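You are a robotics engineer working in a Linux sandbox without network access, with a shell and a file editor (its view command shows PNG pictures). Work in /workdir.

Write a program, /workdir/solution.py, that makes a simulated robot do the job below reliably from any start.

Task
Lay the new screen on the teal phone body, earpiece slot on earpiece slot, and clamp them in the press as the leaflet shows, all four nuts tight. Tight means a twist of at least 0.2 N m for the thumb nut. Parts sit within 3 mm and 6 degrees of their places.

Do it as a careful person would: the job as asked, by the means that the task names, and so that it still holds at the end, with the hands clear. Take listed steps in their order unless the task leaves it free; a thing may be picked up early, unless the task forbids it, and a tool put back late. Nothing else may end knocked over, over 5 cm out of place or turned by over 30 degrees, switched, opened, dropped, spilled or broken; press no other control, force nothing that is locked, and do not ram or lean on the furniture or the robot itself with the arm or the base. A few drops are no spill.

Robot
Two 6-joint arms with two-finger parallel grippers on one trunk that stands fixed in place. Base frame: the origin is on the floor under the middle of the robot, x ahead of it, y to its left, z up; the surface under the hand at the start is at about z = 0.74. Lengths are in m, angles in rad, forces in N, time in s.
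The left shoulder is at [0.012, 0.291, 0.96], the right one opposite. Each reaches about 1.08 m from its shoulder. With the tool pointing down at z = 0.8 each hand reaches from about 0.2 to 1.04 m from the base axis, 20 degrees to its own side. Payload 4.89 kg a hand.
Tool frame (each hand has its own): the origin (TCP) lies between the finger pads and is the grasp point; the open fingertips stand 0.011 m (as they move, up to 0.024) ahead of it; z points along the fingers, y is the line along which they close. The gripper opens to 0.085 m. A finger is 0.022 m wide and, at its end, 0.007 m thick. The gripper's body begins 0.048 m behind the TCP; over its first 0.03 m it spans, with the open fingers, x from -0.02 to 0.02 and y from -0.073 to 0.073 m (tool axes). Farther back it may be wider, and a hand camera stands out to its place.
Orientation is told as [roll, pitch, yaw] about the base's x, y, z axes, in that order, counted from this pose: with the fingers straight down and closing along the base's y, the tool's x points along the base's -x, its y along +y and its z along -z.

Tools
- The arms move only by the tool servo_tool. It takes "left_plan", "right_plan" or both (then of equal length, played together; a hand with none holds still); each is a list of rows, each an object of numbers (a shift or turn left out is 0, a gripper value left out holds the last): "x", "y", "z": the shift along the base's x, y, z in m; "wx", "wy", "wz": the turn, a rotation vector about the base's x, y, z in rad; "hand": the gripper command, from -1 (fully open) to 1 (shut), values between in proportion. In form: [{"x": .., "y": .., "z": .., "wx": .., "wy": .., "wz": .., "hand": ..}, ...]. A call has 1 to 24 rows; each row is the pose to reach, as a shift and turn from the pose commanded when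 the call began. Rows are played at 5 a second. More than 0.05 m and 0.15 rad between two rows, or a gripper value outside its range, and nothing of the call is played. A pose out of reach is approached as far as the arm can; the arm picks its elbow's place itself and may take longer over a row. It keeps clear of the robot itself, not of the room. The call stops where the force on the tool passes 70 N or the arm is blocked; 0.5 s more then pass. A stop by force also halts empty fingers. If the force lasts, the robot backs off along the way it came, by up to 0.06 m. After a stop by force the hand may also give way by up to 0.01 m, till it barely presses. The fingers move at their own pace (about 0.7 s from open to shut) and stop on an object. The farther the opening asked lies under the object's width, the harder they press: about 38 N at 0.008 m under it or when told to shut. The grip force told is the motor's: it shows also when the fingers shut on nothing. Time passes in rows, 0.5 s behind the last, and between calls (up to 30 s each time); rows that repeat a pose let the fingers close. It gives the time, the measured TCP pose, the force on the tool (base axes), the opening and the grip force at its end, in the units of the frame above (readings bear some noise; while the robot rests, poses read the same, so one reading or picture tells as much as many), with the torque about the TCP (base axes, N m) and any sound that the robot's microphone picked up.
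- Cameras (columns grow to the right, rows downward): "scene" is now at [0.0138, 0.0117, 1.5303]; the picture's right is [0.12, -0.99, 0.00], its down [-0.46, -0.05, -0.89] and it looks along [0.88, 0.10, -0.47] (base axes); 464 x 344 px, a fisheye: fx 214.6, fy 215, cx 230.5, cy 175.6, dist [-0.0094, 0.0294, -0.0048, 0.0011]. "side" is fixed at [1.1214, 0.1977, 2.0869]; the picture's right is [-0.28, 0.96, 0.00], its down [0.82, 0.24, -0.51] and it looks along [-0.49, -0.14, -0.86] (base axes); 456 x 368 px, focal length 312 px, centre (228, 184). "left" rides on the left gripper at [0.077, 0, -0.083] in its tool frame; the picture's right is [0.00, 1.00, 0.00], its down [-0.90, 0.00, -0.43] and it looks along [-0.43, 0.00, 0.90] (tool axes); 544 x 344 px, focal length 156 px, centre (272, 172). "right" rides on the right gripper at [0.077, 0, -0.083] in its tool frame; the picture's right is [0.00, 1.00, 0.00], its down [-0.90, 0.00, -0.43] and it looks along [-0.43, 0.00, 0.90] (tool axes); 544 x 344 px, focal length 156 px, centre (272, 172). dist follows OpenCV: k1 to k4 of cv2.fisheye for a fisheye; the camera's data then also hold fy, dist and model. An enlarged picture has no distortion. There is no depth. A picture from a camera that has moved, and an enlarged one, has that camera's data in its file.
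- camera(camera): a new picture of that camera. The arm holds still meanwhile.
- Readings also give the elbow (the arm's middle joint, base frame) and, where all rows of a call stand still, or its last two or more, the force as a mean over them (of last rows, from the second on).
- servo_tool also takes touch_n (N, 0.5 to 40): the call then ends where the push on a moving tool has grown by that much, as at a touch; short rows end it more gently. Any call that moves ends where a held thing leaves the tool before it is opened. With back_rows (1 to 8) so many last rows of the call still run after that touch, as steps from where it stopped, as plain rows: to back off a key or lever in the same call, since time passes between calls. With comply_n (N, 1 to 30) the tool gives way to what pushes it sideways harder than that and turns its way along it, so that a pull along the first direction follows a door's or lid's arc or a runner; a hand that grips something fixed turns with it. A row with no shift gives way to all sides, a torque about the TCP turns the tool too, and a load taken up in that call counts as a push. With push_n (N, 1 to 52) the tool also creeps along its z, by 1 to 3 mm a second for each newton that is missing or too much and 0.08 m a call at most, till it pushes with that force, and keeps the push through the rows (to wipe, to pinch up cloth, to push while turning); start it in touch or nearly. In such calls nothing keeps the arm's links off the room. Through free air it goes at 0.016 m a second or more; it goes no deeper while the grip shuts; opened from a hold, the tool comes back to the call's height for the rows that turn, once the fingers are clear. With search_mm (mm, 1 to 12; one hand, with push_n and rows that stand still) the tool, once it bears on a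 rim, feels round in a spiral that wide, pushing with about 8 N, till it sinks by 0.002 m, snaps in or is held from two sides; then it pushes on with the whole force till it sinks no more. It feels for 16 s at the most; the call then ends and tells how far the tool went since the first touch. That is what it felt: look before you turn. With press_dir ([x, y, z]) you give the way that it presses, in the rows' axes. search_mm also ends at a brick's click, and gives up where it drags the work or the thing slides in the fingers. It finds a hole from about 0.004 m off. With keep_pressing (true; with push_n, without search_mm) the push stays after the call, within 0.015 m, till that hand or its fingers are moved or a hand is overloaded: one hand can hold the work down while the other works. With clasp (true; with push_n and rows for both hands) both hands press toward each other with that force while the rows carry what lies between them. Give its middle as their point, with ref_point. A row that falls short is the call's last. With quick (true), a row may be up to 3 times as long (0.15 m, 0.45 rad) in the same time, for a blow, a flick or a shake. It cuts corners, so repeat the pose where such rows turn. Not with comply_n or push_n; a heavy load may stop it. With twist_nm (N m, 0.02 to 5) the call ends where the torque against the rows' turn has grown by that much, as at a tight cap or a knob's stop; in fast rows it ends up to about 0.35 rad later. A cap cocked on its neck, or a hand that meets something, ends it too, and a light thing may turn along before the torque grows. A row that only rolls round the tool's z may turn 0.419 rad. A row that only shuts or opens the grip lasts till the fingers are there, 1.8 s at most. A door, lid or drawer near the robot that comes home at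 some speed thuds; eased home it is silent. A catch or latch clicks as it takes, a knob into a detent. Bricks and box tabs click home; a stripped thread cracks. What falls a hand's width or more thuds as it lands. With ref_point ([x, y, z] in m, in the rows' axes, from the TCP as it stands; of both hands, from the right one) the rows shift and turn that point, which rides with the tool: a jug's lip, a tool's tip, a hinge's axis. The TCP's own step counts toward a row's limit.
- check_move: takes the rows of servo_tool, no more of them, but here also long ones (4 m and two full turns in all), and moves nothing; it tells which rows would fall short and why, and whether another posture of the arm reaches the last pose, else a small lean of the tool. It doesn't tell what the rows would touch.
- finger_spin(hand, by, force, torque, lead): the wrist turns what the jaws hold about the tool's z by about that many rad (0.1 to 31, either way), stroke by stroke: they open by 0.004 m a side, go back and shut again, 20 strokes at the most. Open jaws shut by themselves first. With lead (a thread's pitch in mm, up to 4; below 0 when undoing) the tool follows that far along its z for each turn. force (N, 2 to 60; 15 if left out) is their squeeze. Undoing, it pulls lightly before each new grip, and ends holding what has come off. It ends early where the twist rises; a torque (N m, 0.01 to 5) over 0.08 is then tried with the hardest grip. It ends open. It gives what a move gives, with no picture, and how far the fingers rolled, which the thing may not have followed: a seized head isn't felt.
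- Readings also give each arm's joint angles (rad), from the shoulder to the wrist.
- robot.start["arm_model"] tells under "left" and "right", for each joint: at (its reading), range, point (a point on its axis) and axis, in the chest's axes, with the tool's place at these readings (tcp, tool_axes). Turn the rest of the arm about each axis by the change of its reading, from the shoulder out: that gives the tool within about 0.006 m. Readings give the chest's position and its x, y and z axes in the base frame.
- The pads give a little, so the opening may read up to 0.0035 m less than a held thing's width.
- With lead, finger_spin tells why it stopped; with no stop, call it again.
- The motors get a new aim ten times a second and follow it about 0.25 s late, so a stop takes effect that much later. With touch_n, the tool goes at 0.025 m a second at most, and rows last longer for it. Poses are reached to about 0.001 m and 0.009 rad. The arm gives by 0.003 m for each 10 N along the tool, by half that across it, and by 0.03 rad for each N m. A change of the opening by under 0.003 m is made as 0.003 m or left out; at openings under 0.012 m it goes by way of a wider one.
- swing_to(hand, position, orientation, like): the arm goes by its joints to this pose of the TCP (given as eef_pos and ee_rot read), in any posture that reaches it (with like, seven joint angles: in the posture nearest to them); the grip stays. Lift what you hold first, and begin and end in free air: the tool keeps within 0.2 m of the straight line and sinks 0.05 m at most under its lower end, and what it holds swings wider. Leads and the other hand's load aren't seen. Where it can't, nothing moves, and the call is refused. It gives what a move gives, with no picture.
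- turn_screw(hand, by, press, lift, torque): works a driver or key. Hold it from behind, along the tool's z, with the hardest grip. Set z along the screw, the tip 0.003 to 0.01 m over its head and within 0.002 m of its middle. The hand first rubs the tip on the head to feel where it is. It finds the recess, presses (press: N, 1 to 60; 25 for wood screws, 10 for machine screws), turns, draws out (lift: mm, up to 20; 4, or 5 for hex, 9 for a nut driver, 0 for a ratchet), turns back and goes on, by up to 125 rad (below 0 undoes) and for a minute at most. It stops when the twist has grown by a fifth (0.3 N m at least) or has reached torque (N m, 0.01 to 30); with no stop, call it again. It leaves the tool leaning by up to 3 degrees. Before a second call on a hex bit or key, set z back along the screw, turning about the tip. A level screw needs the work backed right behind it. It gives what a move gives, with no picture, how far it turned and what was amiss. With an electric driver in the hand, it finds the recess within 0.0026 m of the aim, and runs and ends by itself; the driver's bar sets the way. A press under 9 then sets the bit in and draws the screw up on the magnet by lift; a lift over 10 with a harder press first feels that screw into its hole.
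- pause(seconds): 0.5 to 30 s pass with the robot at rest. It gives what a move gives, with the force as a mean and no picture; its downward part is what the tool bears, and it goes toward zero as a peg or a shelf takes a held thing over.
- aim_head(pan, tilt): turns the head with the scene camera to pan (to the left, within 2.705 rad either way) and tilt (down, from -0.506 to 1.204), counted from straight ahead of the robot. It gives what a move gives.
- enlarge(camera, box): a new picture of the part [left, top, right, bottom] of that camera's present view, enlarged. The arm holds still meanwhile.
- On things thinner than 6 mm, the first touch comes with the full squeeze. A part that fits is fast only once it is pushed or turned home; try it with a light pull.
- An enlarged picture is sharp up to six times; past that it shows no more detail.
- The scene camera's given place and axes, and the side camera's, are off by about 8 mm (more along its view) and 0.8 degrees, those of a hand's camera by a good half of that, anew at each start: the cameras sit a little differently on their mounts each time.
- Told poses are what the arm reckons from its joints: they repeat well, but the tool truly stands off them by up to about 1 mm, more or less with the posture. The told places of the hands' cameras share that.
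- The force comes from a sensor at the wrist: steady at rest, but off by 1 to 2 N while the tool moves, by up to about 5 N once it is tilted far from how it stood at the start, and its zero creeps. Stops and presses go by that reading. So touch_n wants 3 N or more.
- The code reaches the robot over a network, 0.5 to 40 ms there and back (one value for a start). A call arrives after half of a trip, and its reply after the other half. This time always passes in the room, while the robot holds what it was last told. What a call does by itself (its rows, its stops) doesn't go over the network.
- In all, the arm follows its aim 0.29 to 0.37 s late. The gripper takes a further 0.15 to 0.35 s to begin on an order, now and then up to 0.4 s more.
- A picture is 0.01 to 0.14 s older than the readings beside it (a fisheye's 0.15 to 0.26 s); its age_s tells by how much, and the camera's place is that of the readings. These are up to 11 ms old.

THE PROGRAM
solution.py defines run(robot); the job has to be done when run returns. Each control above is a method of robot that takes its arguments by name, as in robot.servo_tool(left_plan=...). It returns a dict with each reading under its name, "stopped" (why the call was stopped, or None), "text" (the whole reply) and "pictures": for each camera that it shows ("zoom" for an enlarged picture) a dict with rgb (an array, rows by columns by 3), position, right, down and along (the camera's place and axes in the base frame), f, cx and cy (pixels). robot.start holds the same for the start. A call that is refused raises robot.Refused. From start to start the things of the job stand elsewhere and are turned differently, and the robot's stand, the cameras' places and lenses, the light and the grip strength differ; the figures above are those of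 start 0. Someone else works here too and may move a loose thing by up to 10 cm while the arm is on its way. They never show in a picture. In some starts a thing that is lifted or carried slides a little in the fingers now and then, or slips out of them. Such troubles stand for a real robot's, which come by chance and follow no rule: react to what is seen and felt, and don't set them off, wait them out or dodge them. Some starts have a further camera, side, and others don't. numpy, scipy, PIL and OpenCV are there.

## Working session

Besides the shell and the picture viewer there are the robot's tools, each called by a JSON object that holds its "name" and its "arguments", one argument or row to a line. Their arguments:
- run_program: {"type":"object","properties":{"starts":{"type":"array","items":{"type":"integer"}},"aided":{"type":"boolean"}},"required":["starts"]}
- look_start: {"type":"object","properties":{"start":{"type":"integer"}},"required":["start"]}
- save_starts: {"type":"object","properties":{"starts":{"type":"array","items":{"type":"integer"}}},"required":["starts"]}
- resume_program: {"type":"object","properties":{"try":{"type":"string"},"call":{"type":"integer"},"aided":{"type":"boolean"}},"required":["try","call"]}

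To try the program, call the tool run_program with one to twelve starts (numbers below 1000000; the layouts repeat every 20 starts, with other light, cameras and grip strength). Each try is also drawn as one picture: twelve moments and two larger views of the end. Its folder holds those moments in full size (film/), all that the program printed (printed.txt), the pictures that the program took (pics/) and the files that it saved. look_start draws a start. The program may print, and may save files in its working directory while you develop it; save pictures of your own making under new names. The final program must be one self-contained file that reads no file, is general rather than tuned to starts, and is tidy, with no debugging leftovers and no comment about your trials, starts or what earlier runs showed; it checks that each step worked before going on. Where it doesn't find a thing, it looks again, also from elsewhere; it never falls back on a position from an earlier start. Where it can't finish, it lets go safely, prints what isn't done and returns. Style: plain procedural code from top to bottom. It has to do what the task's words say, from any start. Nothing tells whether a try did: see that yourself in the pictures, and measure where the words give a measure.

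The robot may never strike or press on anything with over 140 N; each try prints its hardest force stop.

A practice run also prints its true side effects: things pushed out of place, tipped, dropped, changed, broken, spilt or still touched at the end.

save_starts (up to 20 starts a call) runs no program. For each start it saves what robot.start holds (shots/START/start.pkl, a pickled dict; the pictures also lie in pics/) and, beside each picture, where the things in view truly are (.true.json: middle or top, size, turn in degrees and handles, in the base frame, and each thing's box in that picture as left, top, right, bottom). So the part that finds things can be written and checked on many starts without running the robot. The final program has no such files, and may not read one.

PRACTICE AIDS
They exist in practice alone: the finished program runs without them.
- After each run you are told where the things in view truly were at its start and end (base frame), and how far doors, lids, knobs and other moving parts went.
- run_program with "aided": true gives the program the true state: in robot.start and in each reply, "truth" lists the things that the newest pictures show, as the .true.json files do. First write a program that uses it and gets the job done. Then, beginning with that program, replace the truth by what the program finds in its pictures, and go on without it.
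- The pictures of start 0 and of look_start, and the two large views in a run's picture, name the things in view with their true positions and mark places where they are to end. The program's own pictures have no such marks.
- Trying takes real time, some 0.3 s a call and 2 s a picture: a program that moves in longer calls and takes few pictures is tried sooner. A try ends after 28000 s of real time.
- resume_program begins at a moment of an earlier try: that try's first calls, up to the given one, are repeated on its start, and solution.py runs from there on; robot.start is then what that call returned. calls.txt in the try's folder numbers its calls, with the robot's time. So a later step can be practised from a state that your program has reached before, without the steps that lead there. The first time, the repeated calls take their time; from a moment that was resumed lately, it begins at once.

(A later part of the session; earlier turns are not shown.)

```bash
cd /workdir && cat src/c_room.py src/d_motion.py
```

```text
# -------------------------------------------------------------- clearances

def arm_heading(hand):
    """Angle of the arm's first joint with the hand at this pose."""
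    wrist = apply(hand, (0, 0, HAND_LENGTH)) - SHOULDER
    return np.arctan2(wrist[1], wrist[0]) - np.arcsin(min(1, ARM_OFFSET / np.hypot(*wrist[:2])))


def arm_room(hand):
    """How far the arm stays from full stretch, from its last joint's stop and from the wall."""
    heading = arm_heading(hand)
    side = np.array([-np.sin(heading), np.cos(heading), 0.0])
    link = np.cross(side, hand[:3, 2])
    wrist = apply(hand, (0, 0, HAND_LENGTH))
    forearm = wrist - WRIST_LINK * link / np.linalg.norm(link) - ARM_OFFSET * side
    stretch = np.linalg.norm(forearm - SHOULDER)
    return min(ARM_LENGTH - 0.008 - stretch, stretch - 0.25,
               (2.85 - abs(wrap(yaw_of(hand) - heading))) / 4,
               min(forearm[1], wrist[1]) - 0.078 - bench["wall"])


def hand_points(opening):
    """Points on the outside of the fingers, the gripper's body and the camera."""
    points = []
    for up, out in ((0.0, 0.008), (0.009, 0.008), (0.018, 0.008), (0.026, 0.014), (0.035, 0.020),
                    (0.05, 0.031), (0.068, 0.04), (0.085, 0.05)):
        depth = 0.011 if up < 0.03 else 0.02
        for y in (opening / 2, min(opening / 2 + out, 0.073)):
            points += [(x, sign * y, up - fingertip(opening))
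                       for x in np.linspace(-depth, depth, 5) for sign in (-1, 1)]
    points += [(x, y, 0.065) for x in (-0.1, -0.075, -0.05) for y in (-0.04, -0.02, 0, 0.02, 0.04)]
    return np.array(points)


def block(kind, place):
    """A part as an upright block: pose, half length, half width, rounding and top."""
    length, width, height = SIZE[kind]
    return place, length / 2, width / 2, width / 2 if kind in BORE else 0.0, place[2, 3] + height


def stud_blocks():
    return [(bench["base"] @ pose((*stud, 0)), 0.003, 0.003, 0.003, bench["table"] + STUD_TOP)
            for stud in STUDS]


def blocks_around(thing):
    """What stands higher than the underside of this thing."""
    blocks = [block(other["kind"], other["pose"]) for other in bench["loose"] if other is not thing]
    blocks += [block(kind, bench["base"] @ seat) for kind, seat in bench["placed"]]
    for rest in bench["rests"]:
        blocks += [(rest, 0.077, 0.047, 0.0, bench["table"] + BOARD_HEIGHT),
                   (rest, 0.047, 0.018, 0.0, bench["table"] + REST_HEIGHT)]
    blocks += [block("base", bench["base"])] + stud_blocks()
    return [b for b in blocks if b[4] > thing["pose"][2, 3] + 0.002 and apart(b[0], thing["pose"]) < 0.2]


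def hand_room(points, blocks):
    """How far these points stay from the blocks and from the leaflet, which leans back."""
    foot = np.interp(points[:, 1], *bench["leaflet"])
    room = np.min(foot + 0.45 * (points[:, 2] - bench["table"]) - points[:, 0])
    for place, length, width, rounding, top in blocks:
        local = np.abs((points - place[:3, 3]) @ place[:3, :2])
        beside = np.linalg.norm(np.maximum(local - (length, width) + rounding, 0), axis=1) - rounding
        room = min(room, np.maximum(beside, points[:, 2] - top).min())
    return room


def grips(kind):
    """Ways to hold a level part, as (cost, hand pose in the part's frame), best first."""
    width = SIZE[kind][1]
    turns = np.radians(np.arange(0, 360, 15 if kind in BORE else 180))
    shifts = (0.0,) if kind in BORE else (0.0, -0.008, 0.008, -0.016, 0.016, -0.024, 0.024)
    ways = []
    for turn in turns:
        for shift in shifts:
            for lean in np.radians((0, -8, 8, -16, 16, -24, 24, -32, 32, -40, 40)):
                tips = (shift, 0, GRIP_HEIGHT[kind] + (0.007 if kind in LAYERS else 0.011) * abs(np.sin(lean)))
                grip = hand_pose(tips, (0, lean, turn)) @ pose((0, 0, fingertip(width)))
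                ways.append((abs(shift) * 25 + abs(lean) * 2 + (lean != 0), grip))
    return sorted(ways, key=lambda way: way[0])


def crowding(hand, opening, blocks):
    """A cost for the hand at this pose, and above it: infinite where it doesn't fit."""
    reach = min(arm_room(hand), arm_room(at_height(hand, travel_height() + 0.01)))
    if reach < 0:
        return np.inf
    room = hand_room(apply(hand, hand_points(opening)), blocks)
    if room < 0.001:
        return np.inf
    turn = abs(wrap(yaw_of(hand) - arm_heading(hand)))
    return 200 * max(0.007 - room, 0) + 40 * max(0.01 - reach, 0) + 0.03 * turn


def opening_for(kind):
    return SIZE[kind][1] + (0.008 if kind in BORE else 0.012)


def poses_like(kind, place):
    """The poses in which a part looks the same as in this one."""
    step = 30 if kind in BORE else 360 if kind in ("body", "screen") else 180
    return [place @ flat_pose(0, 0, 0, turn) for turn in np.radians(np.arange(0, 360, step))]


def plan_grip(thing, goals, upright):
    """The best grip on a thing that also brings it to one of the goals: (grip, goal) or None."""
    kind, blocks = thing["kind"], blocks_around(thing)
    best, lowest = None, np.inf
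    for cost, grip in grips(kind):
        if cost >= lowest or upright and tilt_of(grip) > 0.01:
            continue
        cost += crowding(thing["pose"] @ grip, opening_for(kind), blocks)
        for goal in goals if cost < lowest else ():
            studs = stud_blocks() if kind in LAYERS else []
            eye = apply(inverse(bench["base"]) @ goal @ grip, arm["camera"][:3, 3])
            overhang = np.max(np.abs(eye[:2]) - np.array(SIZE["base"][:2]) / 2, initial=0.0)
            total = cost + crowding(goal @ grip, SIZE[kind][1] + 0.008, studs) + 5 * min(overhang, 0.06)
            if total < lowest:
                best, lowest = (grip, goal), total
    return best


# ------------------------------------------------------------------ motion

def call(tool, **arguments):
    arm["reply"] = {**arm["reply"], **getattr(arm["robot"], tool)(**arguments)}
    return arm["reply"]


def hand_now(side="right"):
    return hand_pose(arm["reply"][side + "_eef_pos"], arm["reply"][side + "_ee_rot"])


def opening_now():
    return arm["reply"]["right_grip_width"]


def grip_value(opening):
    return float(np.clip(1 - 2 * opening / 0.0853, -1, 1))


def path(start, goal, step=0.045):
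    """Poses from start to goal, turning the way that the last joint allows."""
    ends = [np.r_[hand[:3, 3], angles_of(hand)] for hand in (start, goal)]
    for end, hand in zip(ends, (start, goal)):
        end[5] = arm_heading(hand) + wrap(end[5] - arm_heading(hand))
    change = ends[1] - ends[0]
    count = int(max(np.linalg.norm(change[:3]) / step, np.abs(change[3:]).sum() / 0.125)) + 1
    return [hand_pose(*np.split(ends[0] + change * k / count, 2)) for k in range(1, count + 1)]


def play(poses, opening=None, side="right", **options):
    """Move the hand through these poses. False if it was stopped on the way."""
    start = hand_now(side)
    for first in range(0, len(poses), 20):
        rows = []
        for hand in poses[first:first + 20]:
            turn = Rotation.from_matrix(hand[:3, :3] @ start[:3, :3].T).as_rotvec()
            values = np.r_[hand[:3, 3] - start[:3, 3], turn].tolist()
            rows.append(dict(zip(("x", "y", "z", "wx", "wy", "wz"), values)))
            if opening is not None:
                rows[-1]["hand"] = grip_value(opening)
        if call("servo_tool", **{side + "_plan": rows}, **options)["stopped"]:
            return False
        start = hand
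    return True


def move(goal, opening=None, step=0.045):
    return play(path(hand_now(), goal, step), opening)


def settle(goal, within):
    """Bring the hand closer to a pose that it has nearly reached."""
    for _ in range(3):
        miss = inverse(hand_now()) @ goal
        if np.linalg.norm(miss[:3, 3]) < within and np.abs(angles_of(miss)).max() < 16 * within:
            break
        move(goal)


def set_opening(opening):
    call("servo_tool", right_plan=[{"hand": grip_value(opening)}])


def travel_height():
    """Height of the TCP at which the fingertips pass over the studs."""
    return bench["table"] + STUD_TOP + 0.042


def at_height(hand, z):
    return raised(hand, z - hand[2, 3])


def rise(z):
    """Go straight up to this height."""
    return hand_now()[2, 3] > z - 0.002 or move(at_height(hand_now(), z), step=0.02)


def travel(goal, opening=None):
    """Go to a pose above the things on the bench, turning where the arm has room."""
    if not rise(min(goal[2, 3], travel_height())):
        return False
    start = hand_now()
    poses = path(start, goal)
    if min(map(free_room, poses)) < min(free_room(start), free_room(goal), 0.0) - 0.002:
        middle = (0.6, -0.2, max(start[2, 3], goal[2, 3]))
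        before, after = hand_pose(middle, angles_of(start)), hand_pose(middle, angles_of(goal))
        poses = path(start, before) + path(before, after) + path(after, goal)
    return play(poses, opening)


def free_room(hand):
    return min(arm_room(hand), hand_room(apply(hand, hand_points(0.06)), []))


def lower(goal, overshoot=0.003, force=4.0):
    """Go down to a pose and a little beyond it till something is touched.

    Returns how far above that pose the hand then is.
    """
    near = raised(goal, 0.004)
    poses = path(hand_now(), near, 0.005) if hand_now()[2, 3] > near[2, 3] else []
    play(poses + path(near, raised(goal, -overshoot), 0.001), touch_n=force)
    return hand_now()[2, 3] - goal[2, 3]


def look(middle, radius):
    """A picture of the right camera, enlarged on a level disc."""
    turn = np.linspace(0, 2 * np.pi, 16, endpoint=False)
    rim = middle + radius * np.column_stack([np.cos(turn), np.sin(turn), 0 * turn])
    whole = arm["robot"].start["pictures"]["right"]
    pixels = project(make_view(whole, hand_now(), 0.0), rim)
    size = np.array(whole["rgb"].shape[1::-1])
    low, high = np.clip(pixels.min(axis=0), 0, size), np.clip(pixels.max(axis=0), 0, size)
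    span = np.clip(np.max((high - low) / size), 1 / 6, 1) * size
    corner = np.clip((low + high - span) / 2, 0, size - span)
    reply = call("enlarge", camera="right", box=np.r_[corner, corner + span].round().astype(int).tolist())
    return make_view(reply["pictures"]["zoom"], hand_now(), opening_now())


def look_wide():
    return make_view(call("camera", camera="right")["pictures"]["right"], hand_now(), opening_now())
```

```bash
cd /workdir && cat src/e_survey.py src/f_task.py src/z_debug.py
```

```text
# ------------------------------------------------------- getting to know the bench

def viewpoint(x, y, height, yaw=0.0):
    """An upright pose as near over this place as the arm has room for."""
    hand = flat_pose(x, y, bench["table"] + height, yaw)
    for _ in range(40):
        if free_room(hand) > 0.01:
            break
        hand[:2, 3] += 0.05 * ((0.55, -0.2) - hand[:2, 3])
    return hand


def find_wall(view):
    """The wall stands right beside the table's right edge."""
    points, tone, seen = plan_view(view, (0.72, -0.6), (0.2, 0.3), bench["table"], 0.003)
    wood = (likeness(tone, "wood") * seen).sum(axis=0) > 25
    if wood.any():
        bench["wall"] = points[0, wood.argmax(), 1] - 0.012


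def find_leaflet(views):
    """Find the foot of the paper that stands behind the work."""
    paper = False
    for view in views:
        points, tone, seen = plan_view(view, bench["base"][:2, 3] + (0.21, 0.0), (0.15, 0.45),
                                       bench["table"], 0.004)
        paper = paper | (likeness(tone, "paper") * seen > 0.5)
    for thing in bench["loose"] + [{"kind": "base", "pose": bench["base"]}]:
        local = np.abs(apply(inverse(thing["pose"]), points))
        paper &= np.any(local[..., :2] > np.array(SIZE[thing["kind"]][:2]) / 2 + 0.025, axis=-1)
    labels, _ = ndimage.label(ndimage.binary_opening(paper & (points[..., 1] > bench["wall"] + 0.02)))
    paper = (labels > 0) & (np.bincount(labels.ravel())[labels] > 100)
    foot = np.where(paper, points[..., 0], 2.0).min(axis=0)
    bench["leaflet"] = points[0, :, 1], ndimage.minimum_filter1d(foot, 13) - 0.002


def find_base():
    """Look for the press base from high up. Returns the picture that shows it."""
    for x, y in ((0.58, -0.25), (0.66, -0.1), (0.5, -0.3), (0.72, -0.25)):
        travel(viewpoint(x, y, 0.34), WIDEST)
        view = look_wide()
        if not balance_white(view):
            continue
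        find_wall(view)
        for _, place in detect(view, "base", (0.78, -0.22), (0.25, 0.3), bench["table"])[:3]:
            travel(viewpoint(*place[:2, 3] - (0.02, 0.0), 0.16))
            if locate_base(place, 0.04, height_slack=0.01):
                return view
    raise Trouble("the press base was not found")


def locate_base(guess, radius, height_slack=0.0):
    """Find the base near a guess, from where the hand is. Its studs keep their numbers."""
    view = look(guess[:3, 3], 0.09 + radius)
    covers = [(kind, guess @ seat) for kind, seat in bench["placed"]]
    for _, place in detect(view, "base", guess[:2, 3], (radius, radius), bench["table"])[:2]:
        place = place @ flat_pose(0, 0, 0, np.pi * (place[:2, 0] @ guess[:2, 0] < 0))
        place, quality = fit(view, "base", place, (0.01, 0.01, height_slack, height_slack, height_slack, 0.1), 0.006)
        if quality > 0.6:
            bench["base"] = flat_pose(*place[:2, 3], bench["table"], yaw_of(place))
            return True
    return False


def feel_table():
    """Take the bench's height from a touch on the middle of the base."""
    top = SIZE["base"][2] + fingertip(0.02)
    hand = at_height(bench["base"], bench["table"] + top)
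    hand = min(poses_like("base", hand), key=lambda h: crowding(h, 0.02, []))
    travel(at_height(hand, travel_height()), 0.02)
    gap = lower(raised(hand, 0.002), overshoot=0.008)
    touched = arm["reply"]["stopped"] and abs(gap) < 0.008
    if touched:
        bench["table"] = hand_now()[2, 3] - top
        bench["base"][2, 3] = bench["table"]
    rise(travel_height())
    return touched


def calibrate():
    """Work out how the camera sits on the hand from several pictures of the base."""
    views, edges = [], []
    for x, y, height, yaw in ((0, 0, 0.11, 0), (-0.03, 0.04, 0.15, 1.1), (0, 0, 0.11, 2.2),
                              (-0.04, -0.03, 0.2, 0), (0, 0, 0.11, -2.3), (0, 0.02, 0.12, -1.2)):
        travel(viewpoint(*bench["base"][:2, 3] + (x, y), height, yaw), WIDEST)
        view = look(bench["base"][:3, 3], 0.11)
        for _, place in detect(view, "base", bench["base"][:2, 3], (0.03, 0.03), bench["table"])[:1]:
            place = place @ flat_pose(0, 0, 0, np.pi * (place[:2, 0] @ bench["base"][:2, 0] < 0))
            place, quality = fit(view, "base", place, (0.01, 0.01, 0.01, 0.02, 0.02, 0.1), 0.006)
            if quality > 0.6:
                views.append(view)
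                edges.append(find_edges(view, "base", place, 0.0008))
    if len(views) < 5:
        return False

    def errors(values):
        place = bench["base"] @ flat_pose(values[6], values[7], 0, values[8])
        return [edge_errors(view, place, edge, values[:6]) for view, edge in zip(views, edges)]

    values = least_squares(lambda v: np.concatenate(errors(v)), np.zeros(9),
                           loss="soft_l1", f_scale=0.15, x_scale=0.001).x
    if max(np.median(np.abs(error)) for error in errors(values)) > 0.45:
        return False
    bench["mount"] = values[:6]
    bench["base"] = bench["base"] @ flat_pose(values[6], values[7], 0, values[8])
    return True


def face_label():
    """Count the base's directions so that its label is in front, as the leaflet's view is."""
    if bench["base"][0, 1] < 0:
        bench["base"] = bench["base"] @ flat_pose(0, 0, 0, np.pi)
    front = apply(bench["base"], (0, -0.07, 0))
    travel(viewpoint(*front[:2], 0.1, yaw_of(bench["base"]) + np.pi / 2))
    view = look(front, 0.075)
    x, z = np.meshgrid(np.arange(-0.07, 0.07, 0.001), (0.006, 0.008, 0.01))
    face = apply(bench["base"], np.stack([x, 0 * x - SIZE["base"][1] / 2, z], axis=-1))
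    red = sample(view, project(view, face))[..., 0]
    note("label", red[np.abs(x) < 0.03].mean(), red[np.abs(x) > 0.04].mean())
    if red[np.abs(x) < 0.03].mean() < 1.25 * red[np.abs(x) > 0.04].mean():
        bench["base"] = bench["base"] @ flat_pose(0, 0, 0, np.pi)


def covers_point(kind, place, point, margin):
    local = np.abs(apply(inverse(place), point))
    return bool(np.all(local[:2] < np.array(SIZE[kind][:2]) / 2 + margin))


def survey(shift=(0.0, 0.0)):
    """Look over the whole mat and list the parts that are still to be placed."""
    views = []
    for offset in ((-0.14, -0.2), (0.02, -0.2), (0.02, 0.15), (-0.14, 0.15)):
        travel(viewpoint(*bench["base"][:2, 3] + offset + shift, 0.28), WIDEST)
        views.append(look(np.r_[hand_now()[:2, 3] + (0.04, 0.0), bench["table"]], 0.18))
    bench["loose"] = []
    for kind, count in COUNT.items():
        count -= sum(other == kind for other, _ in bench["placed"])
        floor = bench["table"] + (REST_HEIGHT if kind in LAYERS else 0.0)
        found = [hit for view in views if count
                 for hit in detect(view, kind, bench["base"][:2, 3] - (0.05, 0.03), (0.28, 0.45), floor)]
        for _, place in sorted(found, key=lambda hit: -hit[0]):
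            taken = [(thing["kind"], thing["pose"]) for thing in bench["loose"]] + [("base", bench["base"])]
            if count and not any(covers_point(*other, place[:3, 3], 0.008) for other in taken):
                bench["loose"].append({"kind": kind, "pose": place})
                count -= 1
    return views


def get_ready():
    park = path(hand_now("left"), flat_pose(0.45, 0.42, 1.08))
    play(park, side="left")
    for _ in range(4):
        wide = find_base()
        if feel_table() and calibrate():
            break
    else:
        raise Trouble("the hand camera could not be calibrated on the base")
    find_wall(wide)
    face_label()
    find_leaflet(survey())
    bench["rests"] = [thing["pose"] for thing in bench["loose"] if thing["kind"] in LAYERS]


# ---------------------------------------------------------- moving one part

def level_slack(kind, along, height=0.0):
    return along, along, height, 0.0, 0.0, 0.0 if kind in BORE else 0.1


def look_at(kind, place, margin):
    return look(apply(place, (0, 0, SIZE[kind][2] / 2)), SIZE[kind][0] / 2 + margin)


def earpiece_first(view, place):
    """The screen's pose with its x toward the light earpiece slot."""
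    x, y = np.meshgrid(SLOT + np.arange(-0.007, 0.0071, 0.001), np.linspace(-0.005, 0.005, 5))
    ends, contrasts = poses_like("pad", place), []
    for end in ends:
        light = sample(view, project(view, apply(end, np.stack([x, y, 0 * x + 0.002], axis=-1))))
        light = light.mean(axis=(0, 2))
        contrasts.append(np.max(light[4:-4] - np.maximum(light[:-8], light[8:])))
    return ends[np.argmax(contrasts)]


def on_support(place):
    """A level pose, set down on the nearest height that things can lie on there."""
    heights = [0.0, BOARD_HEIGHT, REST_HEIGHT]
    if covers_point("base", bench["base"], place[:3, 3], 0.0):
        heights = [SIZE["base"][2]] + [seat[2, 3] + SIZE[kind][2] for kind, seat in bench["placed"]]
    height = min(heights, key=lambda h: abs(bench["table"] + h - place[2, 3]))
    return flat_pose(*place[:2, 3], bench["table"] + height, yaw_of(place))


def locate(thing):
    """See exactly where a thing lies, close to its last place."""
    kind, guess = thing["kind"], thing["pose"]
    view = look_at(kind, guess, 0.028)
    found = detect(view, kind, guess[:2, 3], (0.022, 0.022), guess[2, 3])
    for _, place in sorted(found, key=lambda hit: apart(hit[1], guess)):
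        if kind == "screen":
            place = earpiece_first(view, place)
        place, _ = fit(view, kind, place, level_slack(kind, 0.006, 0.008))
        place, quality = fit(view, kind, on_support(place), level_slack(kind, 0.003), 0.003)
        if quality > 0.55:
            thing["pose"] = place
            return True
    return False


def free_rests(thing):
    """Poses for a thing on the wooden rests that are empty by now."""
    return [goal for rest in bench["rests"]
            if not any(covers_point("bed", rest, other["pose"][:3, 3], 0.012) for other in bench["loose"])
            for goal in poses_like(thing["kind"], rest)
            if crowding(goal @ grips(thing["kind"])[0][1], 0.03, []) < np.inf]


def approach(thing, seat):
    """Hover over a thing and choose the grip: (grip, goal), or None if it isn't there.

    A thing that only a leaning hand can reach is first brought to an empty rest.
    """
    kind = thing["kind"]
    for seen in range(3):
        goals = poses_like(kind if seen else kind.replace("screen", "pad"), bench["base"] @ seat)
        plan = plan_grip(thing, goals, True) or plan_grip(thing, free_rests(thing), False)
        if plan is None and kind in LAYERS:
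            plan = plan_grip(thing, goals, False)
        if plan is None:
            raise Trouble(f"the hand has no room to take the {kind}")
        hover = at_height(thing["pose"] @ plan[0], travel_height())
        if seen == 2 or seen and apart(hover, hand_now()) < 0.03:
            travel(hover, opening_for(kind))
            return plan
        if not travel(hover, opening_for(kind)) or not locate(thing):
            return None


def holding(kind):
    return abs(opening_now() - SIZE[kind][1] + 0.001) < 0.003 and arm["reply"]["right_grasp_force"] > 5


def slide_slack(kind):
    return 0.005, 0.0005, 0.005, 0.0, 0.15, 0.0 if kind in BORE else 0.01


def pick(thing, grip):
    """Grip a thing and lift it. Returns how it is held, or None.

    That is its pose in the hand, and the pose that the camera alone gives for it.
    """
    kind = thing["kind"]
    hand = thing["pose"] @ grip
    if lower(hand, overshoot=0.0) > 0.002:
        return None
    settle(hand, 0.0009)
    set_opening(SIZE[kind][1] - 0.008)
    note("gripped", kind)
    if not holding(kind):
        return None
    place = thing["pose"]
    if kind in BORE:
        place = flat_pose(*place[:3, 3], yaw_of(hand))
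    view = look_at(kind, place, 0.012)
    place, quality = fit(view, kind, place, level_slack(kind, 0.003), 0.003)
    if quality < 0.45:
        return None
    seen, _ = fit(view, kind, place, slide_slack(kind), 0.002)
    held = {"pose": inverse(hand_now()) @ place, "seen": inverse(hand_now()) @ seen}
    rise(travel_height() + 0.005)
    note("lifted", kind)
    return held if holding(kind) else None


def follow_slide(kind, held):
    """Look at the held part, and update how it is held if it has slid in the fingers."""
    before = hand_now() @ held["seen"]
    view = look_at(kind, before, 0.014)
    now, quality = max((fit(view, kind, before @ pose((x, 0, 0)), slide_slack(kind), 0.003)
                        for x in (0.0, -0.004, 0.004)), key=lambda result: result[1])
    points, _ = outline(kind, before, true_camera(view)[:3, 3])
    shift = np.linalg.norm(project(view, apply(now, points)) - project(view, apply(before, points)), axis=1)
    shift = shift.mean() / view["f"] * np.linalg.norm(true_camera(view)[:3, 3] - now[:3, 3])
    note("slide", kind, quality, shift * 1000, (inverse(before) @ now)[:3, 3] * 1000)
    if quality > 0.5 and shift > 0.0006:
        seen = inverse(hand_now()) @ now
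        held.update(pose=seen @ inverse(held["seen"]) @ held["pose"], seen=seen)


def follow_base(covers=()):
    """Measure the base again from where the hand is. False if it has been moved."""
    covers = list(covers) + [(kind, bench["base"] @ seat) for kind, seat in bench["placed"]]
    view = look(bench["base"][:3, 3], 0.1)
    place, quality = fit(view, "base", bench["base"], level_slack("base", 0.002), 0.002, covers)
    if quality > 0.6:
        bench["base"] = place
    return quality > 0.6


def let_go(kind):
    """Open the fingers a little and take the hand up."""
    if opening_now() < opening_for(kind) - 0.003:
        set_opening(opening_for(kind))
    rise(travel_height() + 0.005)


def carry(thing, held, goal, z):
    """Bring the held thing over a goal. If it is lost on the way, note where."""
    hover = at_height(goal, z) @ inverse(held["pose"])
    arrived = travel(hover)
    if not holding(thing["kind"]):
        thing["pose"] = on_support(at_height(hand_now() @ held["pose"], thing["pose"][2, 3]))
        return False
    return arrived


def set_aside(thing, held, goal):
    if carry(thing, held, goal, bench["table"] + STUD_TOP + 0.008):
        lower(goal @ inverse(held["pose"]))
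        thing["pose"] = goal


def feel_for_stud():
    """Spiral round on top of a stud until the held part sinks onto it."""
    call("servo_tool", right_plan=[{"z": 0.0}] * 3, push_n=6, search_mm=3)
    note("search", arm["reply"]["stopped"])


def put(thing, held, seat):
    """Bring the held thing down into its seat on the base. False if it isn't there."""
    kind = thing["kind"]
    z = bench["table"] + STUD_TOP + 0.008
    for _ in range(4):
        if not carry(thing, held, bench["base"] @ seat, z):
            return False
        follow_slide(kind, held)
        if not follow_base([(kind, hand_now() @ held["pose"])]):
            refind_base()
            continue
        hand = bench["base"] @ seat @ inverse(held["pose"])
        settle(raised(hand, z - 0.004 - bench["table"] - seat[2, 3]), 0.0005)
        if kind in LAYERS:
            hand = raised(hand, -GRIP_HEIGHT[kind])
        if kind == "sleeve":
            hand = at_height(hand, bench["table"] + stack_height() + fingertip(0.016) + 0.0015)
        if kind == "nut":
            hand = raised(hand, STUD_TOP - seat[2, 3])
        gap = lower(hand, overshoot=0.003 if kind in ("bar", "nut") else 0.0)
        note("put", kind, gap)
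        if gap > 0.005 and kind in ("sleeve", "bar") and holding(kind):
            feel_for_stud()
            gap = hand_now()[2, 3] - hand[2, 3]
        if gap < 0.002 or not holding(kind):
            thing["pose"] = bench["base"] @ seat
            return True
    raise Trouble(f"the {kind} does not go into its place")


def is_seated(kind, seat):
    """Check in a picture that a part lies in its seat."""
    place = bench["base"] @ seat
    view = look_at(kind, place, 0.014)
    if kind == "screen" and earpiece_first(view, place)[:2, 0] @ place[:2, 0] < 0:
        return False
    seen, quality = fit(view, kind, place, level_slack(kind, 0.003, 0.003), 0.003)
    off = inverse(place) @ seen
    return quality > 0.5 and np.linalg.norm(off[:2, 3]) < 0.0028 and abs(off[2, 3]) < 0.003


def screw_down():
    for _ in range(4):
        call("finger_spin", hand="right", by=25, torque=0.3, lead=1.0)
        note("spin", hand_now()[:3, 3], arm["reply"]["text"].split("head pan")[-1])
        if arm["reply"]["stopped"]:
            break


# ----------------------------------------------------------------- the job

def stack_height():
    return sum(SIZE[kind][2] for kind in ("base",) + LAYERS)


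def refind_base():
    for height in (0.16, 0.25):
        travel(viewpoint(*bench["base"][:2, 3] - (0.03, 0.0), height))
        if locate_base(bench["base"], 0.12):
            return
    raise Trouble("the press base is lost from sight")


def nearest_loose(kind):
    """The part of this kind to take next; the mat is looked over again if none is known."""
    for shift in ((0.0, 0.0), (0.05, 0.06), (-0.06, -0.05), None):
        things = [thing for thing in bench["loose"] if thing["kind"] == kind]
        if things:
            return min(things, key=lambda thing: apart(thing["pose"], bench["base"]))
        if shift is not None:
            survey(shift)
    raise Trouble(f"no {kind} was found")


def assemble(kind, seat):
    """Take a part of this kind and bring it to its seat, as often as it takes."""
    for _ in range(10):
        thing = nearest_loose(kind)
        plan = approach(thing, seat)
        if plan is None:
            survey()
            continue
        grip, goal = plan
        note("plan", kind, np.degrees(angles_of(thing["pose"] @ grip)).round(), goal[:3, 3])
        held = pick(thing, grip)
        if held is not None and kind in BORE:
            goal = goal @ flat_pose(0, 0, 0, yaw_of(grip))
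        if held is None:
            let_go(kind)
        elif apart(goal, bench["base"] @ seat) > 0.001:
            set_aside(thing, held, goal)
            let_go(kind)
        else:
            done = put(thing, held, inverse(bench["base"]) @ goal)
            if done and kind == "nut":
                screw_down()
            let_go(kind)
            if done and is_seated(kind, seat):
                bench["loose"] = [other for other in bench["loose"] if other is not thing]
                bench["placed"].append((kind, seat))
                return
    raise Trouble(f"the {kind} is not in its place")


def run(robot):
    arm.update(robot=robot, reply=robot.start)
    arm["camera"] = inverse(hand_now()) @ told_camera(robot.start["pictures"]["right"])
    bench.update(table=0.74, mount=np.zeros(6), white=np.zeros(3), wall=-0.62, leaflet=([0.0], [2.0]),
                 loose=[], placed=[], rests=[])
    try:
        get_ready()
        z = SIZE["base"][2]
        for kind in LAYERS:
            assemble(kind, pose((0, 0, z)))
            z += SIZE[kind][2]
        for stud in STUDS:
            assemble("sleeve", pose((*stud, SIZE["base"][2])))
        for stud in STUDS[:2]:
            assemble("bar", flat_pose(stud[0], 0, z, np.pi / 2))
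        for stud in STUDS:
            assemble("nut", pose((*stud, z + SIZE["bar"][2])))
    except Trouble as trouble:
        print("Not done:", trouble)
    rise(1.0)


# ------------------------------------------------------------------- debug
import pickle as _pk
_NAME={'press base':'base','silicone bed':'bed','bare phone body':'body','new screen':'screen','soft pad':'pad','pressure plate':'plate','clamp bar':'bar','stop sleeve':'sleeve','thumb nut':'nut'}
_all=open('all.txt','w'); _log=open('log.txt','w'); _n=[0]; _fits=[]; _views=[]
np.set_printoptions(precision=4,suppress=True,linewidth=170)
def note(*a):
    r=arm["reply"]
    print(f"[{_n[0]} t{r['t']:.0f}]",*[round(float(x),4) if isinstance(x,(float,np.floating)) else x for x in a],
          f"| w {r['right_grip_width']} g {r['right_grasp_force']}",file=_log,flush=True)
_call=call
def call(tool,**k):
    r=_call(tool,**k); _n[0]+=1
    if tool not in('camera','enlarge'):
        print(_n[0],tool,{a:(len(b) if 'plan' in a else b) for a,b in k.items()},r['right_eef_pos'],r['right_ee_rot'],r['right_ft_force'],r['right_grip_width'],r['right_grasp_force'],r['stopped'],file=_all,flush=True)
        if r.get('stopped') and 'as much as was asked' not in str(r['stopped']): note('STOP',tool,str(r['stopped'])[:200],r['right_eef_pos'])
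        for l in r['text'].split('\n'):
            if 'sound' in l or 'heard' in l: note('SOUND',l)
    return r
_mv=make_view
def make_view(picture,hand,opening):
    if opening==0.0: return _mv(picture,hand,opening)
    v=_mv(picture,hand,opening); v['n']=_n[0]; v['truth']=arm['reply'].get('truth')
    d={k:x for k,x in v.items() if k!='rgb'}; d['png']=cv2.imencode('.png',picture['rgb'])[1]; _views.append(d)
    return v
_fit=fit
def fit(view,kind,place,slack,reach=0.004,covers=()):
    p,q=_fit(view,kind,place,slack,reach,covers)
    _fits.append(dict(n=view['n'],kind=kind,guess=place,slack=slack,reach=reach,covers=covers,pose=p,q=q,mount=bench['mount'],white=bench['white']))
    d=inverse(place)@p; tr=''
    T=[t for t in view['truth'] or [] if _NAME.get(t['name'])==kind]
    if T:
        t=min(T,key=lambda t:np.linalg.norm(t['centre'][:2]-p[:2,3]))
        tr=f"vs truth {((apply(p,(0,0,SIZE[kind][2]/2))-t['centre'])*1000).round(1)} tilt {t['tilt']}"
    note('fit',kind,f"q {q:.2f} d {(d[:3,3]*1000).round(2)} {np.degrees(angles_of(d)).round(1)}",tr)
    return p,q
def _wrap(name,show):
    f=globals()[name]
    def g(*a,**k):
        r=f(*a,**k); note(name,*show(a,r)); return r
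    globals()[name]=g
_wrap('calibrate',lambda a,r:(r,bench['mount']))
_wrap('feel_table',lambda a,r:(r,bench['table']))
_wrap('find_wall',lambda a,r:(bench['wall'],))
_wrap('survey',lambda a,r:(' '.join(f"{t['kind'][:3]}{t['pose'][0,3]*1000:.0f},{t['pose'][1,3]*1000:.0f}" for t in bench['loose']),))
_wrap('is_seated',lambda a,r:(a[0],r))
_wrap('follow_base',lambda a,r:(r,))
_run=run
def run(robot):
    try: _run(robot)
    finally: _pk.dump(dict(views=_views,fits=_fits,bench=bench),open('dbg.pkl','wb'))
```

```bash
cd /workdir && cat dev/lg.sh dev/show.py dev/mkexp.py dev/exp_head.py dev/e1.py dev/common.py; ls runs/013_start26; sed -n 1,200p runs/013_start26/all.txt | cut -c1-220 | sed -n 20,75p
```

```text
#!/bin/bash
grep -v "\] fit \|follow_base True\|\] gripped\|find_wall\|feel_table True" /workdir/runs/$1*/log.txt | cut -c1-${2:-170}
from common import *
def load(run):
    d=pickle.load(open(glob.glob(f'/workdir/runs/{run}*/dbg.pkl')[0],'rb'))
    V={}
    for v in d['views']:
        v['raw']=cv2.imdecode(v['png'],1); v['rgb']=cv2.GaussianBlur(v['raw'].astype(np.float32),(0,0),0.7); V[v['n']]=v
    bench.update(d['bench'])
    return V,d['fits']
if __name__=='__main__':
    V,F=load(sys.argv[1]); ims=[]
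    for n in map(int,sys.argv[2:]):
        v=V[n]; im=v['raw'].copy()
        for f in F:
            if f['n']==n:
                draw(v,f['kind'],f['pose'],im)
                if f['kind']=='base':
                    for st in STUDS:
                        u=project(v,apply(f['pose'],[*st,STUD_TOP])); cv2.circle(im,(int(u[0]*8),int(u[1]*8)),8,(255,0,0),-1,cv2.LINE_AA,3)
        cv2.putText(im,str(n),(3,16),0,0.6,(255,255,0),2); ims.append(im)
    grid(ims,3 if len(ims)!=4 else 2)
"""usage: mkexp.py run exp.py [placed count] -> solution.py that restores bench from that run and runs exp()"""
import sys,pickle,glob,numpy as np
d=pickle.load(open(glob.glob(f'/workdir/runs/{sys.argv[1]}*/dbg.pkl')[0],'rb'))
st={'bench':d['bench'],'camera':np.linalg.inv(d['views'][0]['hand'])@d['views'][0]['camera']}
src=''.join(open(f).read() for f in sorted(glob.glob('/workdir/src/[a-z]_*.py')))
src+=f'''
_state=_pk.loads({pickle.dumps(st)!r})
{open(sys.argv[2]).read()}
def _run(robot):
    arm.update(robot=robot,reply=robot.start,camera=_state['camera']); bench.update(_state['bench'])
    if 'right' not in robot.start.get('pictures',{{}}):
        robot.start.setdefault('pictures',{{}})['right']=robot.camera(camera='right')['pictures']['right']
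    if 'right_eef_pos' not in robot.start: call('pause',seconds=0.5)
    exp()
'''
open('/workdir/solution.py','w').write(src)

np.set_printoptions(precision=2,suppress=True,linewidth=170)
held=np.array([[0.9999840000853331, 0.003999957333469866, 0.003999989333341866, -0.00024849737442139697], [-0.003991981424032202, 0.9999900320271413, -0.001999982666698933, -0.0006144844242589598], [-0.004007949306891231, 0.0019839827840319032, 0.9999900000273332, -0.03573160431195421], [0.0, 0.0, 0.0, 1.0]]); base=np.array([[-0.019153578643654887, -0.9998165533862405, 0.0, 0.661399731435344], [0.9998165533862404, -0.019153578643654894, 0.0, -0.18565829202164158], [0.0, 0.0, 0.9999999999999996, 0.7402689879744626], [0.0, 0.0, 0.0, 1.0]])
def exp():
    thing={'kind':'screen','pose':flat_pose(0.7,0.015,bench['table']+0.016,np.radians(-90))}
    locate(thing)
    def hand_for(depth): return thing['pose']@flat_pose(0,0,fingertip(0.056)-depth,np.pi)
    for w in (0.05,0.04):
        set_opening(w); w=opening_now()
        g=lower(thing['pose']@flat_pose(0,0,fingertip(w)+0.002,np.pi),overshoot=0.005); print('top touch',w,round(g*1000,1),arm['reply']['right_ft_force']); rise(0.79)
    for depth,steps,under in ((0.004,1,0.008),(0.003,1,0.008),(0.002,4,0.005),(0.002,1,0.008),(0.001,4,0.005),(0.0,4,0.005),(0.0,4,0.004),(0.001,1,0.008)):
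        travel(at_height(hand_for(0),0.835),0.066)
        if not locate(thing): print('lost'); return
        h=hand_for(depth); lower(h,overshoot=0); z=hand_now()[2,3]
        call('servo_tool',right_plan=[{'hand':grip_value(w)} for w in np.linspace(0.066,0.056-under,steps+1)[1:]]+[{}]*2)
        a=(opening_now(),arm['reply']['right_grasp_force'],arm['reply']['right_ft_force'][2])
        move(raised(hand_now(),0.002)); b=opening_now(); move(raised(hand_now(),-0.002))
        print(depth,steps,under,'true depth',round((depth+h[2,3]-z)*1000,1),a,b)
        set_opening(0.066)
import pickle, json, glob, time, sys
from PIL import Image
exec(''.join(open(f).read() for f in sorted(glob.glob('/workdir/src/[a-y]_*.py'))))
np.set_printoptions(precision=4,suppress=True,linewidth=170)
bench.update(table=0.74,mount=np.zeros(6),white=np.zeros(3))
CAMERA=np.array([[0,0.9027,0.4303,-0.077],[1,0,0,0],[0,0.4303,-0.9027,0.083],[0,0,0,1]]); arm['camera']=CAMERA
NAME={'press base':'base','silicone bed':'bed','bare phone body':'body','new screen':'screen','soft pad':'pad','pressure plate':'plate','clamp bar':'bar','stop sleeve':'sleeve','thumb nut':'nut'}
def tpose(t): return flat_pose(*t['centre'][:2],t['foot_top_z'][0],np.radians(t['yaw']+(90 if t['name']=='clamp bar' else 0)))
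def mv(pic,opening=0.085): return make_view(pic,told_camera(pic)@inverse(CAMERA),opening)
def loadpic(f):
    c={k:np.array(v) for k,v in json.load(open(f+'.json')).items()}; c['rgb']=np.array(Image.open(f+'.png').convert('RGB')); return c
def draw(view,kind,place,im=None,up=1,col=(255,0,255)):
    if im is None: im=cv2.resize(view['rgb'].astype(np.uint8),None,fx=up,fy=up,interpolation=cv2.INTER_CUBIC)
    P=outline(kind,place,true_camera(view)[:3,3])[0]
    for u in (project(view,apply(place,P))+0.5)*up-0.5:
        if abs(u).max()<5000: cv2.circle(im,(int(u[0]*8),int(u[1]*8)),6,col,-1,cv2.LINE_AA,3)
    return im
def grid(ims,cols,path='/workdir/m1.png',scale=1):
    ims=[np.asarray(i).astype(np.uint8) for i in ims]
    h=max(i.shape[0] for i in ims); w=max(i.shape[1] for i in ims)
    M=np.zeros((h*((len(ims)+cols-1)//cols),w*cols,3),np.uint8)
    for k,i in enumerate(ims): M[(k//cols)*h:(k//cols)*h+i.shape[0],(k%cols)*w:(k%cols)*w+i.shape[1]]=i
    if scale!=1: M=cv2.resize(M,None,fx=scale,fy=scale,interpolation=cv2.INTER_AREA)
    Image.fromarray(M).save(path)
all.txt
calls.txt
dbg.pkl
film
film.png
log.txt
pics
printed.txt
solution.py
34 servo_tool {'right_plan': 17, 'touch_n': 4.0} [0.5206, 0.0152, 0.7739] [-0.005, 0.0, 1.566] [0.0, -0.5, 0.3] 0.0707 0.2 None
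35 servo_tool {'right_plan': 1} [0.5198, 0.0158, 0.7728] [0.003, -0.005, 1.575] [0.4, 0.2, 0.1] 0.0707 0.0 None
36 servo_tool {'right_plan': 1} [0.5196, 0.0157, 0.7721] [0.002, -0.005, 1.575] [0.0, -0.1, -0.1] 0.0589 20.4 None
38 servo_tool {'right_plan': 4} [0.5199, 0.0157, 0.8402] [0.005, 0.002, 1.574] [0.0, -0.3, -0.8] 0.0589 20.2 None
39 servo_tool {'right_plan': 5} [0.6263, -0.1816, 0.817] [0.001, -0.011, 1.456] [-0.2, 0.4, -0.6] 0.0589 20.9 None
42 servo_tool {'right_plan': 1} [0.6259, -0.1797, 0.8137] [0.005, -0.002, 1.449] [-0.6, 0.1, -0.3] 0.0589 20.6 None
43 servo_tool {'right_plan': 1} [0.6261, -0.1813, 0.8128] [-0.004, -0.007, 1.456] [0.2, -0.3, -1.0] 0.0589 20.5 None
44 servo_tool {'right_plan': 13, 'touch_n': 4.0} [0.6261, -0.1814, 0.7871] [-0.003, -0.005, 1.456] [0.1, 0.1, -0.9] 0.0589 20.2 stopped in row 8 (right hand): the force on the tool changed by as much as was asked; the co
45 servo_tool {'right_plan': 2} [0.6262, -0.1813, 0.818] [0.005, -0.002, 1.447] [0.5, -0.6, -0.3] 0.0589 20.4 None
46 servo_tool {'right_plan': 1} [0.6255, -0.1808, 0.8166] [0.004, -0.003, 1.457] [0.0, 0.0, -1.3] 0.0589 21.1 None
49 servo_tool {'right_plan': 1} [0.6266, -0.1812, 0.8134] [0.0, -0.01, 1.449] [0.0, 0.3, -0.6] 0.0589 20.1 None
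50 servo_tool {'right_plan': 1} [0.6257, -0.1807, 0.813] [0.004, -0.004, 1.457] [0.0, 0.2, -0.2] 0.0589 20.2 None
51 servo_tool {'right_plan': 1} [0.6265, -0.1813, 0.8129] [0.004, -0.004, 1.456] [-0.2, -0.1, 0.3] 0.0589 20.4 None
52 servo_tool {'right_plan': 13, 'touch_n': 4.0} [0.6268, -0.1813, 0.7874] [-0.005, -0.007, 1.448] [0.3, 0.2, -0.4] 0.0589 20.6 stopped in row 8 (right hand): the force on the tool changed by as much as was asked; the co
53 servo_tool {'right_plan': 2} [0.6262, -0.1822, 0.8176] [-0.005, -0.007, 1.448] [-0.1, 0.0, -0.8] 0.0589 20.1 None
54 servo_tool {'right_plan': 1} [0.6257, -0.1807, 0.8163] [0.006, -0.002, 1.456] [0.1, -0.4, -0.1] 0.0589 21.1 None
57 servo_tool {'right_plan': 1} [0.6264, -0.1812, 0.8132] [0.005, -0.002, 1.454] [-0.1, -0.3, -0.1] 0.0589 20.3 None
58 servo_tool {'right_plan': 13, 'touch_n': 4.0} [0.6264, -0.1815, 0.7738] [0.0, -0.014, 1.456] [-0.3, -0.3, 2.5] 0.0589 20.6 None
59 servo_tool {'right_plan': 1} [0.6258, -0.1812, 0.7725] [-0.007, -0.007, 1.449] [0.0, 0.1, 0.2] 0.0707 0.1 None
60 servo_tool {'right_plan': 4} [0.6253, -0.1814, 0.8408] [-0.007, -0.007, 1.449] [-0.2, 0.0, -0.6] 0.0707 0.0 None
62 servo_tool {'right_plan': 5} [0.6083, 0.0172, 0.8344] [0.0, 0.002, 1.571] [0.2, -0.1, -0.5] 0.0707 0.1 None
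64 servo_tool {'right_plan': 1} [0.6105, 0.0145, 0.8356] [0.0, -0.004, 1.571] [0.2, 0.3, -0.1] 0.0707 0.1 None
65 servo_tool {'right_plan': 17, 'touch_n': 4.0} [0.6096, 0.0146, 0.7752] [0.0, -0.002, 1.571] [-0.1, 0.1, 0.3] 0.0707 0.1 None
66 servo_tool {'right_plan': 1} [0.6097, 0.0147, 0.7756] [0.002, 0.002, 1.571] [0.2, -0.1, 1.3] 0.0589 20.3 None
68 servo_tool {'right_plan': 4} [0.6095, 0.0144, 0.8402] [0.003, 0.005, 1.571] [0.6, -0.2, -0.8] 0.0589 20.9 None
69 servo_tool {'right_plan': 5} [0.6259, -0.1821, 0.8206] [0.002, -0.007, 1.454] [0.3, 0.1, -0.8] 0.0589 21.0 None
72 servo_tool {'right_plan': 1} [0.6259, -0.1815, 0.816] [0.002, 0.005, 1.454] [0.4, 0.5, -0.9] 0.0589 20.7 None
73 servo_tool {'right_plan': 1} [0.6261, -0.1814, 0.817] [0.0, 0.005, 1.454] [0.4, 0.3, -0.8] 0.0589 20.4 None
74 servo_tool {'right_plan': 1} [0.6262, -0.1815, 0.8167] [0.007, 0.002, 1.454] [0.4, 0.2, -0.5] 0.0589 20.1 None
75 servo_tool {'right_plan': 13, 'touch_n': 4.0} [0.6266, -0.1823, 0.7776] [-0.002, -0.002, 1.454] [0.2, 0.0, -0.4] 0.0589 20.8 None
76 servo_tool {'right_plan': 1} [0.6266, -0.1823, 0.7776] [-0.002, -0.002, 1.445] [0.1, -0.3, 0.3] 0.0717 0.1 None
77 servo_tool {'right_plan': 4} [0.6264, -0.1822, 0.84] [-0.003, -0.002, 1.445] [0.2, 0.0, -0.5] 0.0717 0.0 None
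79 servo_tool {'right_plan': 5} [0.6975, 0.0142, 0.835] [0.002, 0.005, 1.578] [0.7, -0.4, 0.4] 0.0685 0.1 None
81 servo_tool {'right_plan': 1} [0.7004, 0.0147, 0.8353] [0.0, 0.002, 1.569] [0.1, 0.2, 0.0] 0.0685 0.0 None
82 servo_tool {'right_plan': 17, 'touch_n': 4.0} [0.6998, 0.0154, 0.7727] [-0.003, -0.006, 1.578] [0.3, -0.5, 0.4] 0.0685 0.1 None
83 servo_tool {'right_plan': 1} [0.6997, 0.0154, 0.7729] [-0.002, -0.006, 1.578] [0.4, -0.7, 0.4] 0.056 20.1 None
85 servo_tool {'right_plan': 4} [0.6997, 0.0154, 0.8403] [-0.002, -0.006, 1.578] [0.4, -0.4, -0.4] 0.056 20.4 None
86 servo_tool {'right_plan': 5} [0.6262, -0.1816, 0.8174] [0.002, -0.005, 1.456] [0.2, 0.7, -0.6] 0.056 19.8 None
89 servo_tool {'right_plan': 1} [0.6263, -0.1813, 0.814] [0.002, -0.003, 1.456] [-0.2, 0.3, -0.3] 0.056 19.9 None
90 servo_tool {'right_plan': 10, 'touch_n': 4.0} [0.6263, -0.1815, 0.7853] [-0.009, -0.009, 1.456] [0.6, -0.1, 0.5] 0.056 19.7 None
91 servo_tool {'right_plan': 1} [0.6263, -0.1816, 0.7854] [-0.009, -0.009, 1.456] [0.3, 0.0, 0.6] 0.0675 0.1 None
92 servo_tool {'right_plan': 3} [0.6258, -0.1814, 0.8404] [-0.01, -0.009, 1.456] [0.3, -0.1, 0.0] 0.0675 0.0 None
94 servo_tool {'right_plan': 20} [0.6208, -0.3803, 0.8359] [0.004, -0.002, -0.977] [0.0, 0.1, 0.0] 0.0707 0.1 None
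95 servo_tool {'right_plan': 2} [0.6196, -0.4, 0.8346] [0.003, -0.002, -1.222] [0.0, 0.5, -0.2] 0.0707 0.1 None
97 servo_tool {'right_plan': 1} [0.6194, -0.3995, 0.8357] [-0.002, 0.002, -1.253] [-0.4, 0.5, 0.0] 0.0707 0.2 None
98 servo_tool {'right_plan': 17, 'touch_n': 4.0} [0.6189, -0.3983, 0.7728] [-0.002, 0.002, -1.253] [0.4, -0.2, -0.1] 0.0707 0.2 None
99 servo_tool {'right_plan': 1} [0.619, -0.3983, 0.7728] [0.0, 0.002, -1.253] [0.2, -0.1, 0.0] 0.0589 20.4 None
101 servo_tool {'right_plan': 4} [0.6196, -0.399, 0.8397] [0.001, 0.0, -1.253] [0.3, -0.1, -0.4] 0.0589 20.2 None
102 servo_tool {'right_plan': 20} [0.6249, -0.2012, 0.8197] [-0.002, 0.003, 1.211] [0.0, -0.4, -0.2] 0.0589 20.6 None
103 servo_tool {'right_plan': 2} [0.6253, -0.1814, 0.8186] [0.0, 0.003, 1.454] [0.2, -1.3, 0.4] 0.0589 20.7 None
106 servo_tool {'right_plan': 1} [0.6256, -0.1814, 0.8133] [0.0, 0.002, 1.452] [0.3, -0.6, 0.2] 0.0589 20.1 None
107 servo_tool {'right_plan': 1} [0.6256, -0.1814, 0.8135] [0.0, 0.002, 1.452] [0.0, -0.6, 0.1] 0.0589 20.7 None
108 servo_tool {'right_plan': 1} [0.6249, -0.1828, 0.8144] [0.0, 0.002, 1.461] [0.3, -0.4, 0.1] 0.0589 20.1 None
109 servo_tool {'right_plan': 10, 'touch_n': 4.0} [0.6258, -0.1818, 0.7857] [0.0, 0.001, 1.452] [0.1, -0.4, 0.4] 0.0589 20.7 None
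110 servo_tool {'right_plan': 1} [0.6258, -0.1818, 0.7857] [0.0, 0.001, 1.452] [0.4, -0.4, 0.3] 0.071 0.0 None
111 servo_tool {'right_plan': 3} [0.6258, -0.1819, 0.8408] [-0.001, 0.001, 1.452] [0.4, -0.1, -0.3] 0.071 0.0 None
```

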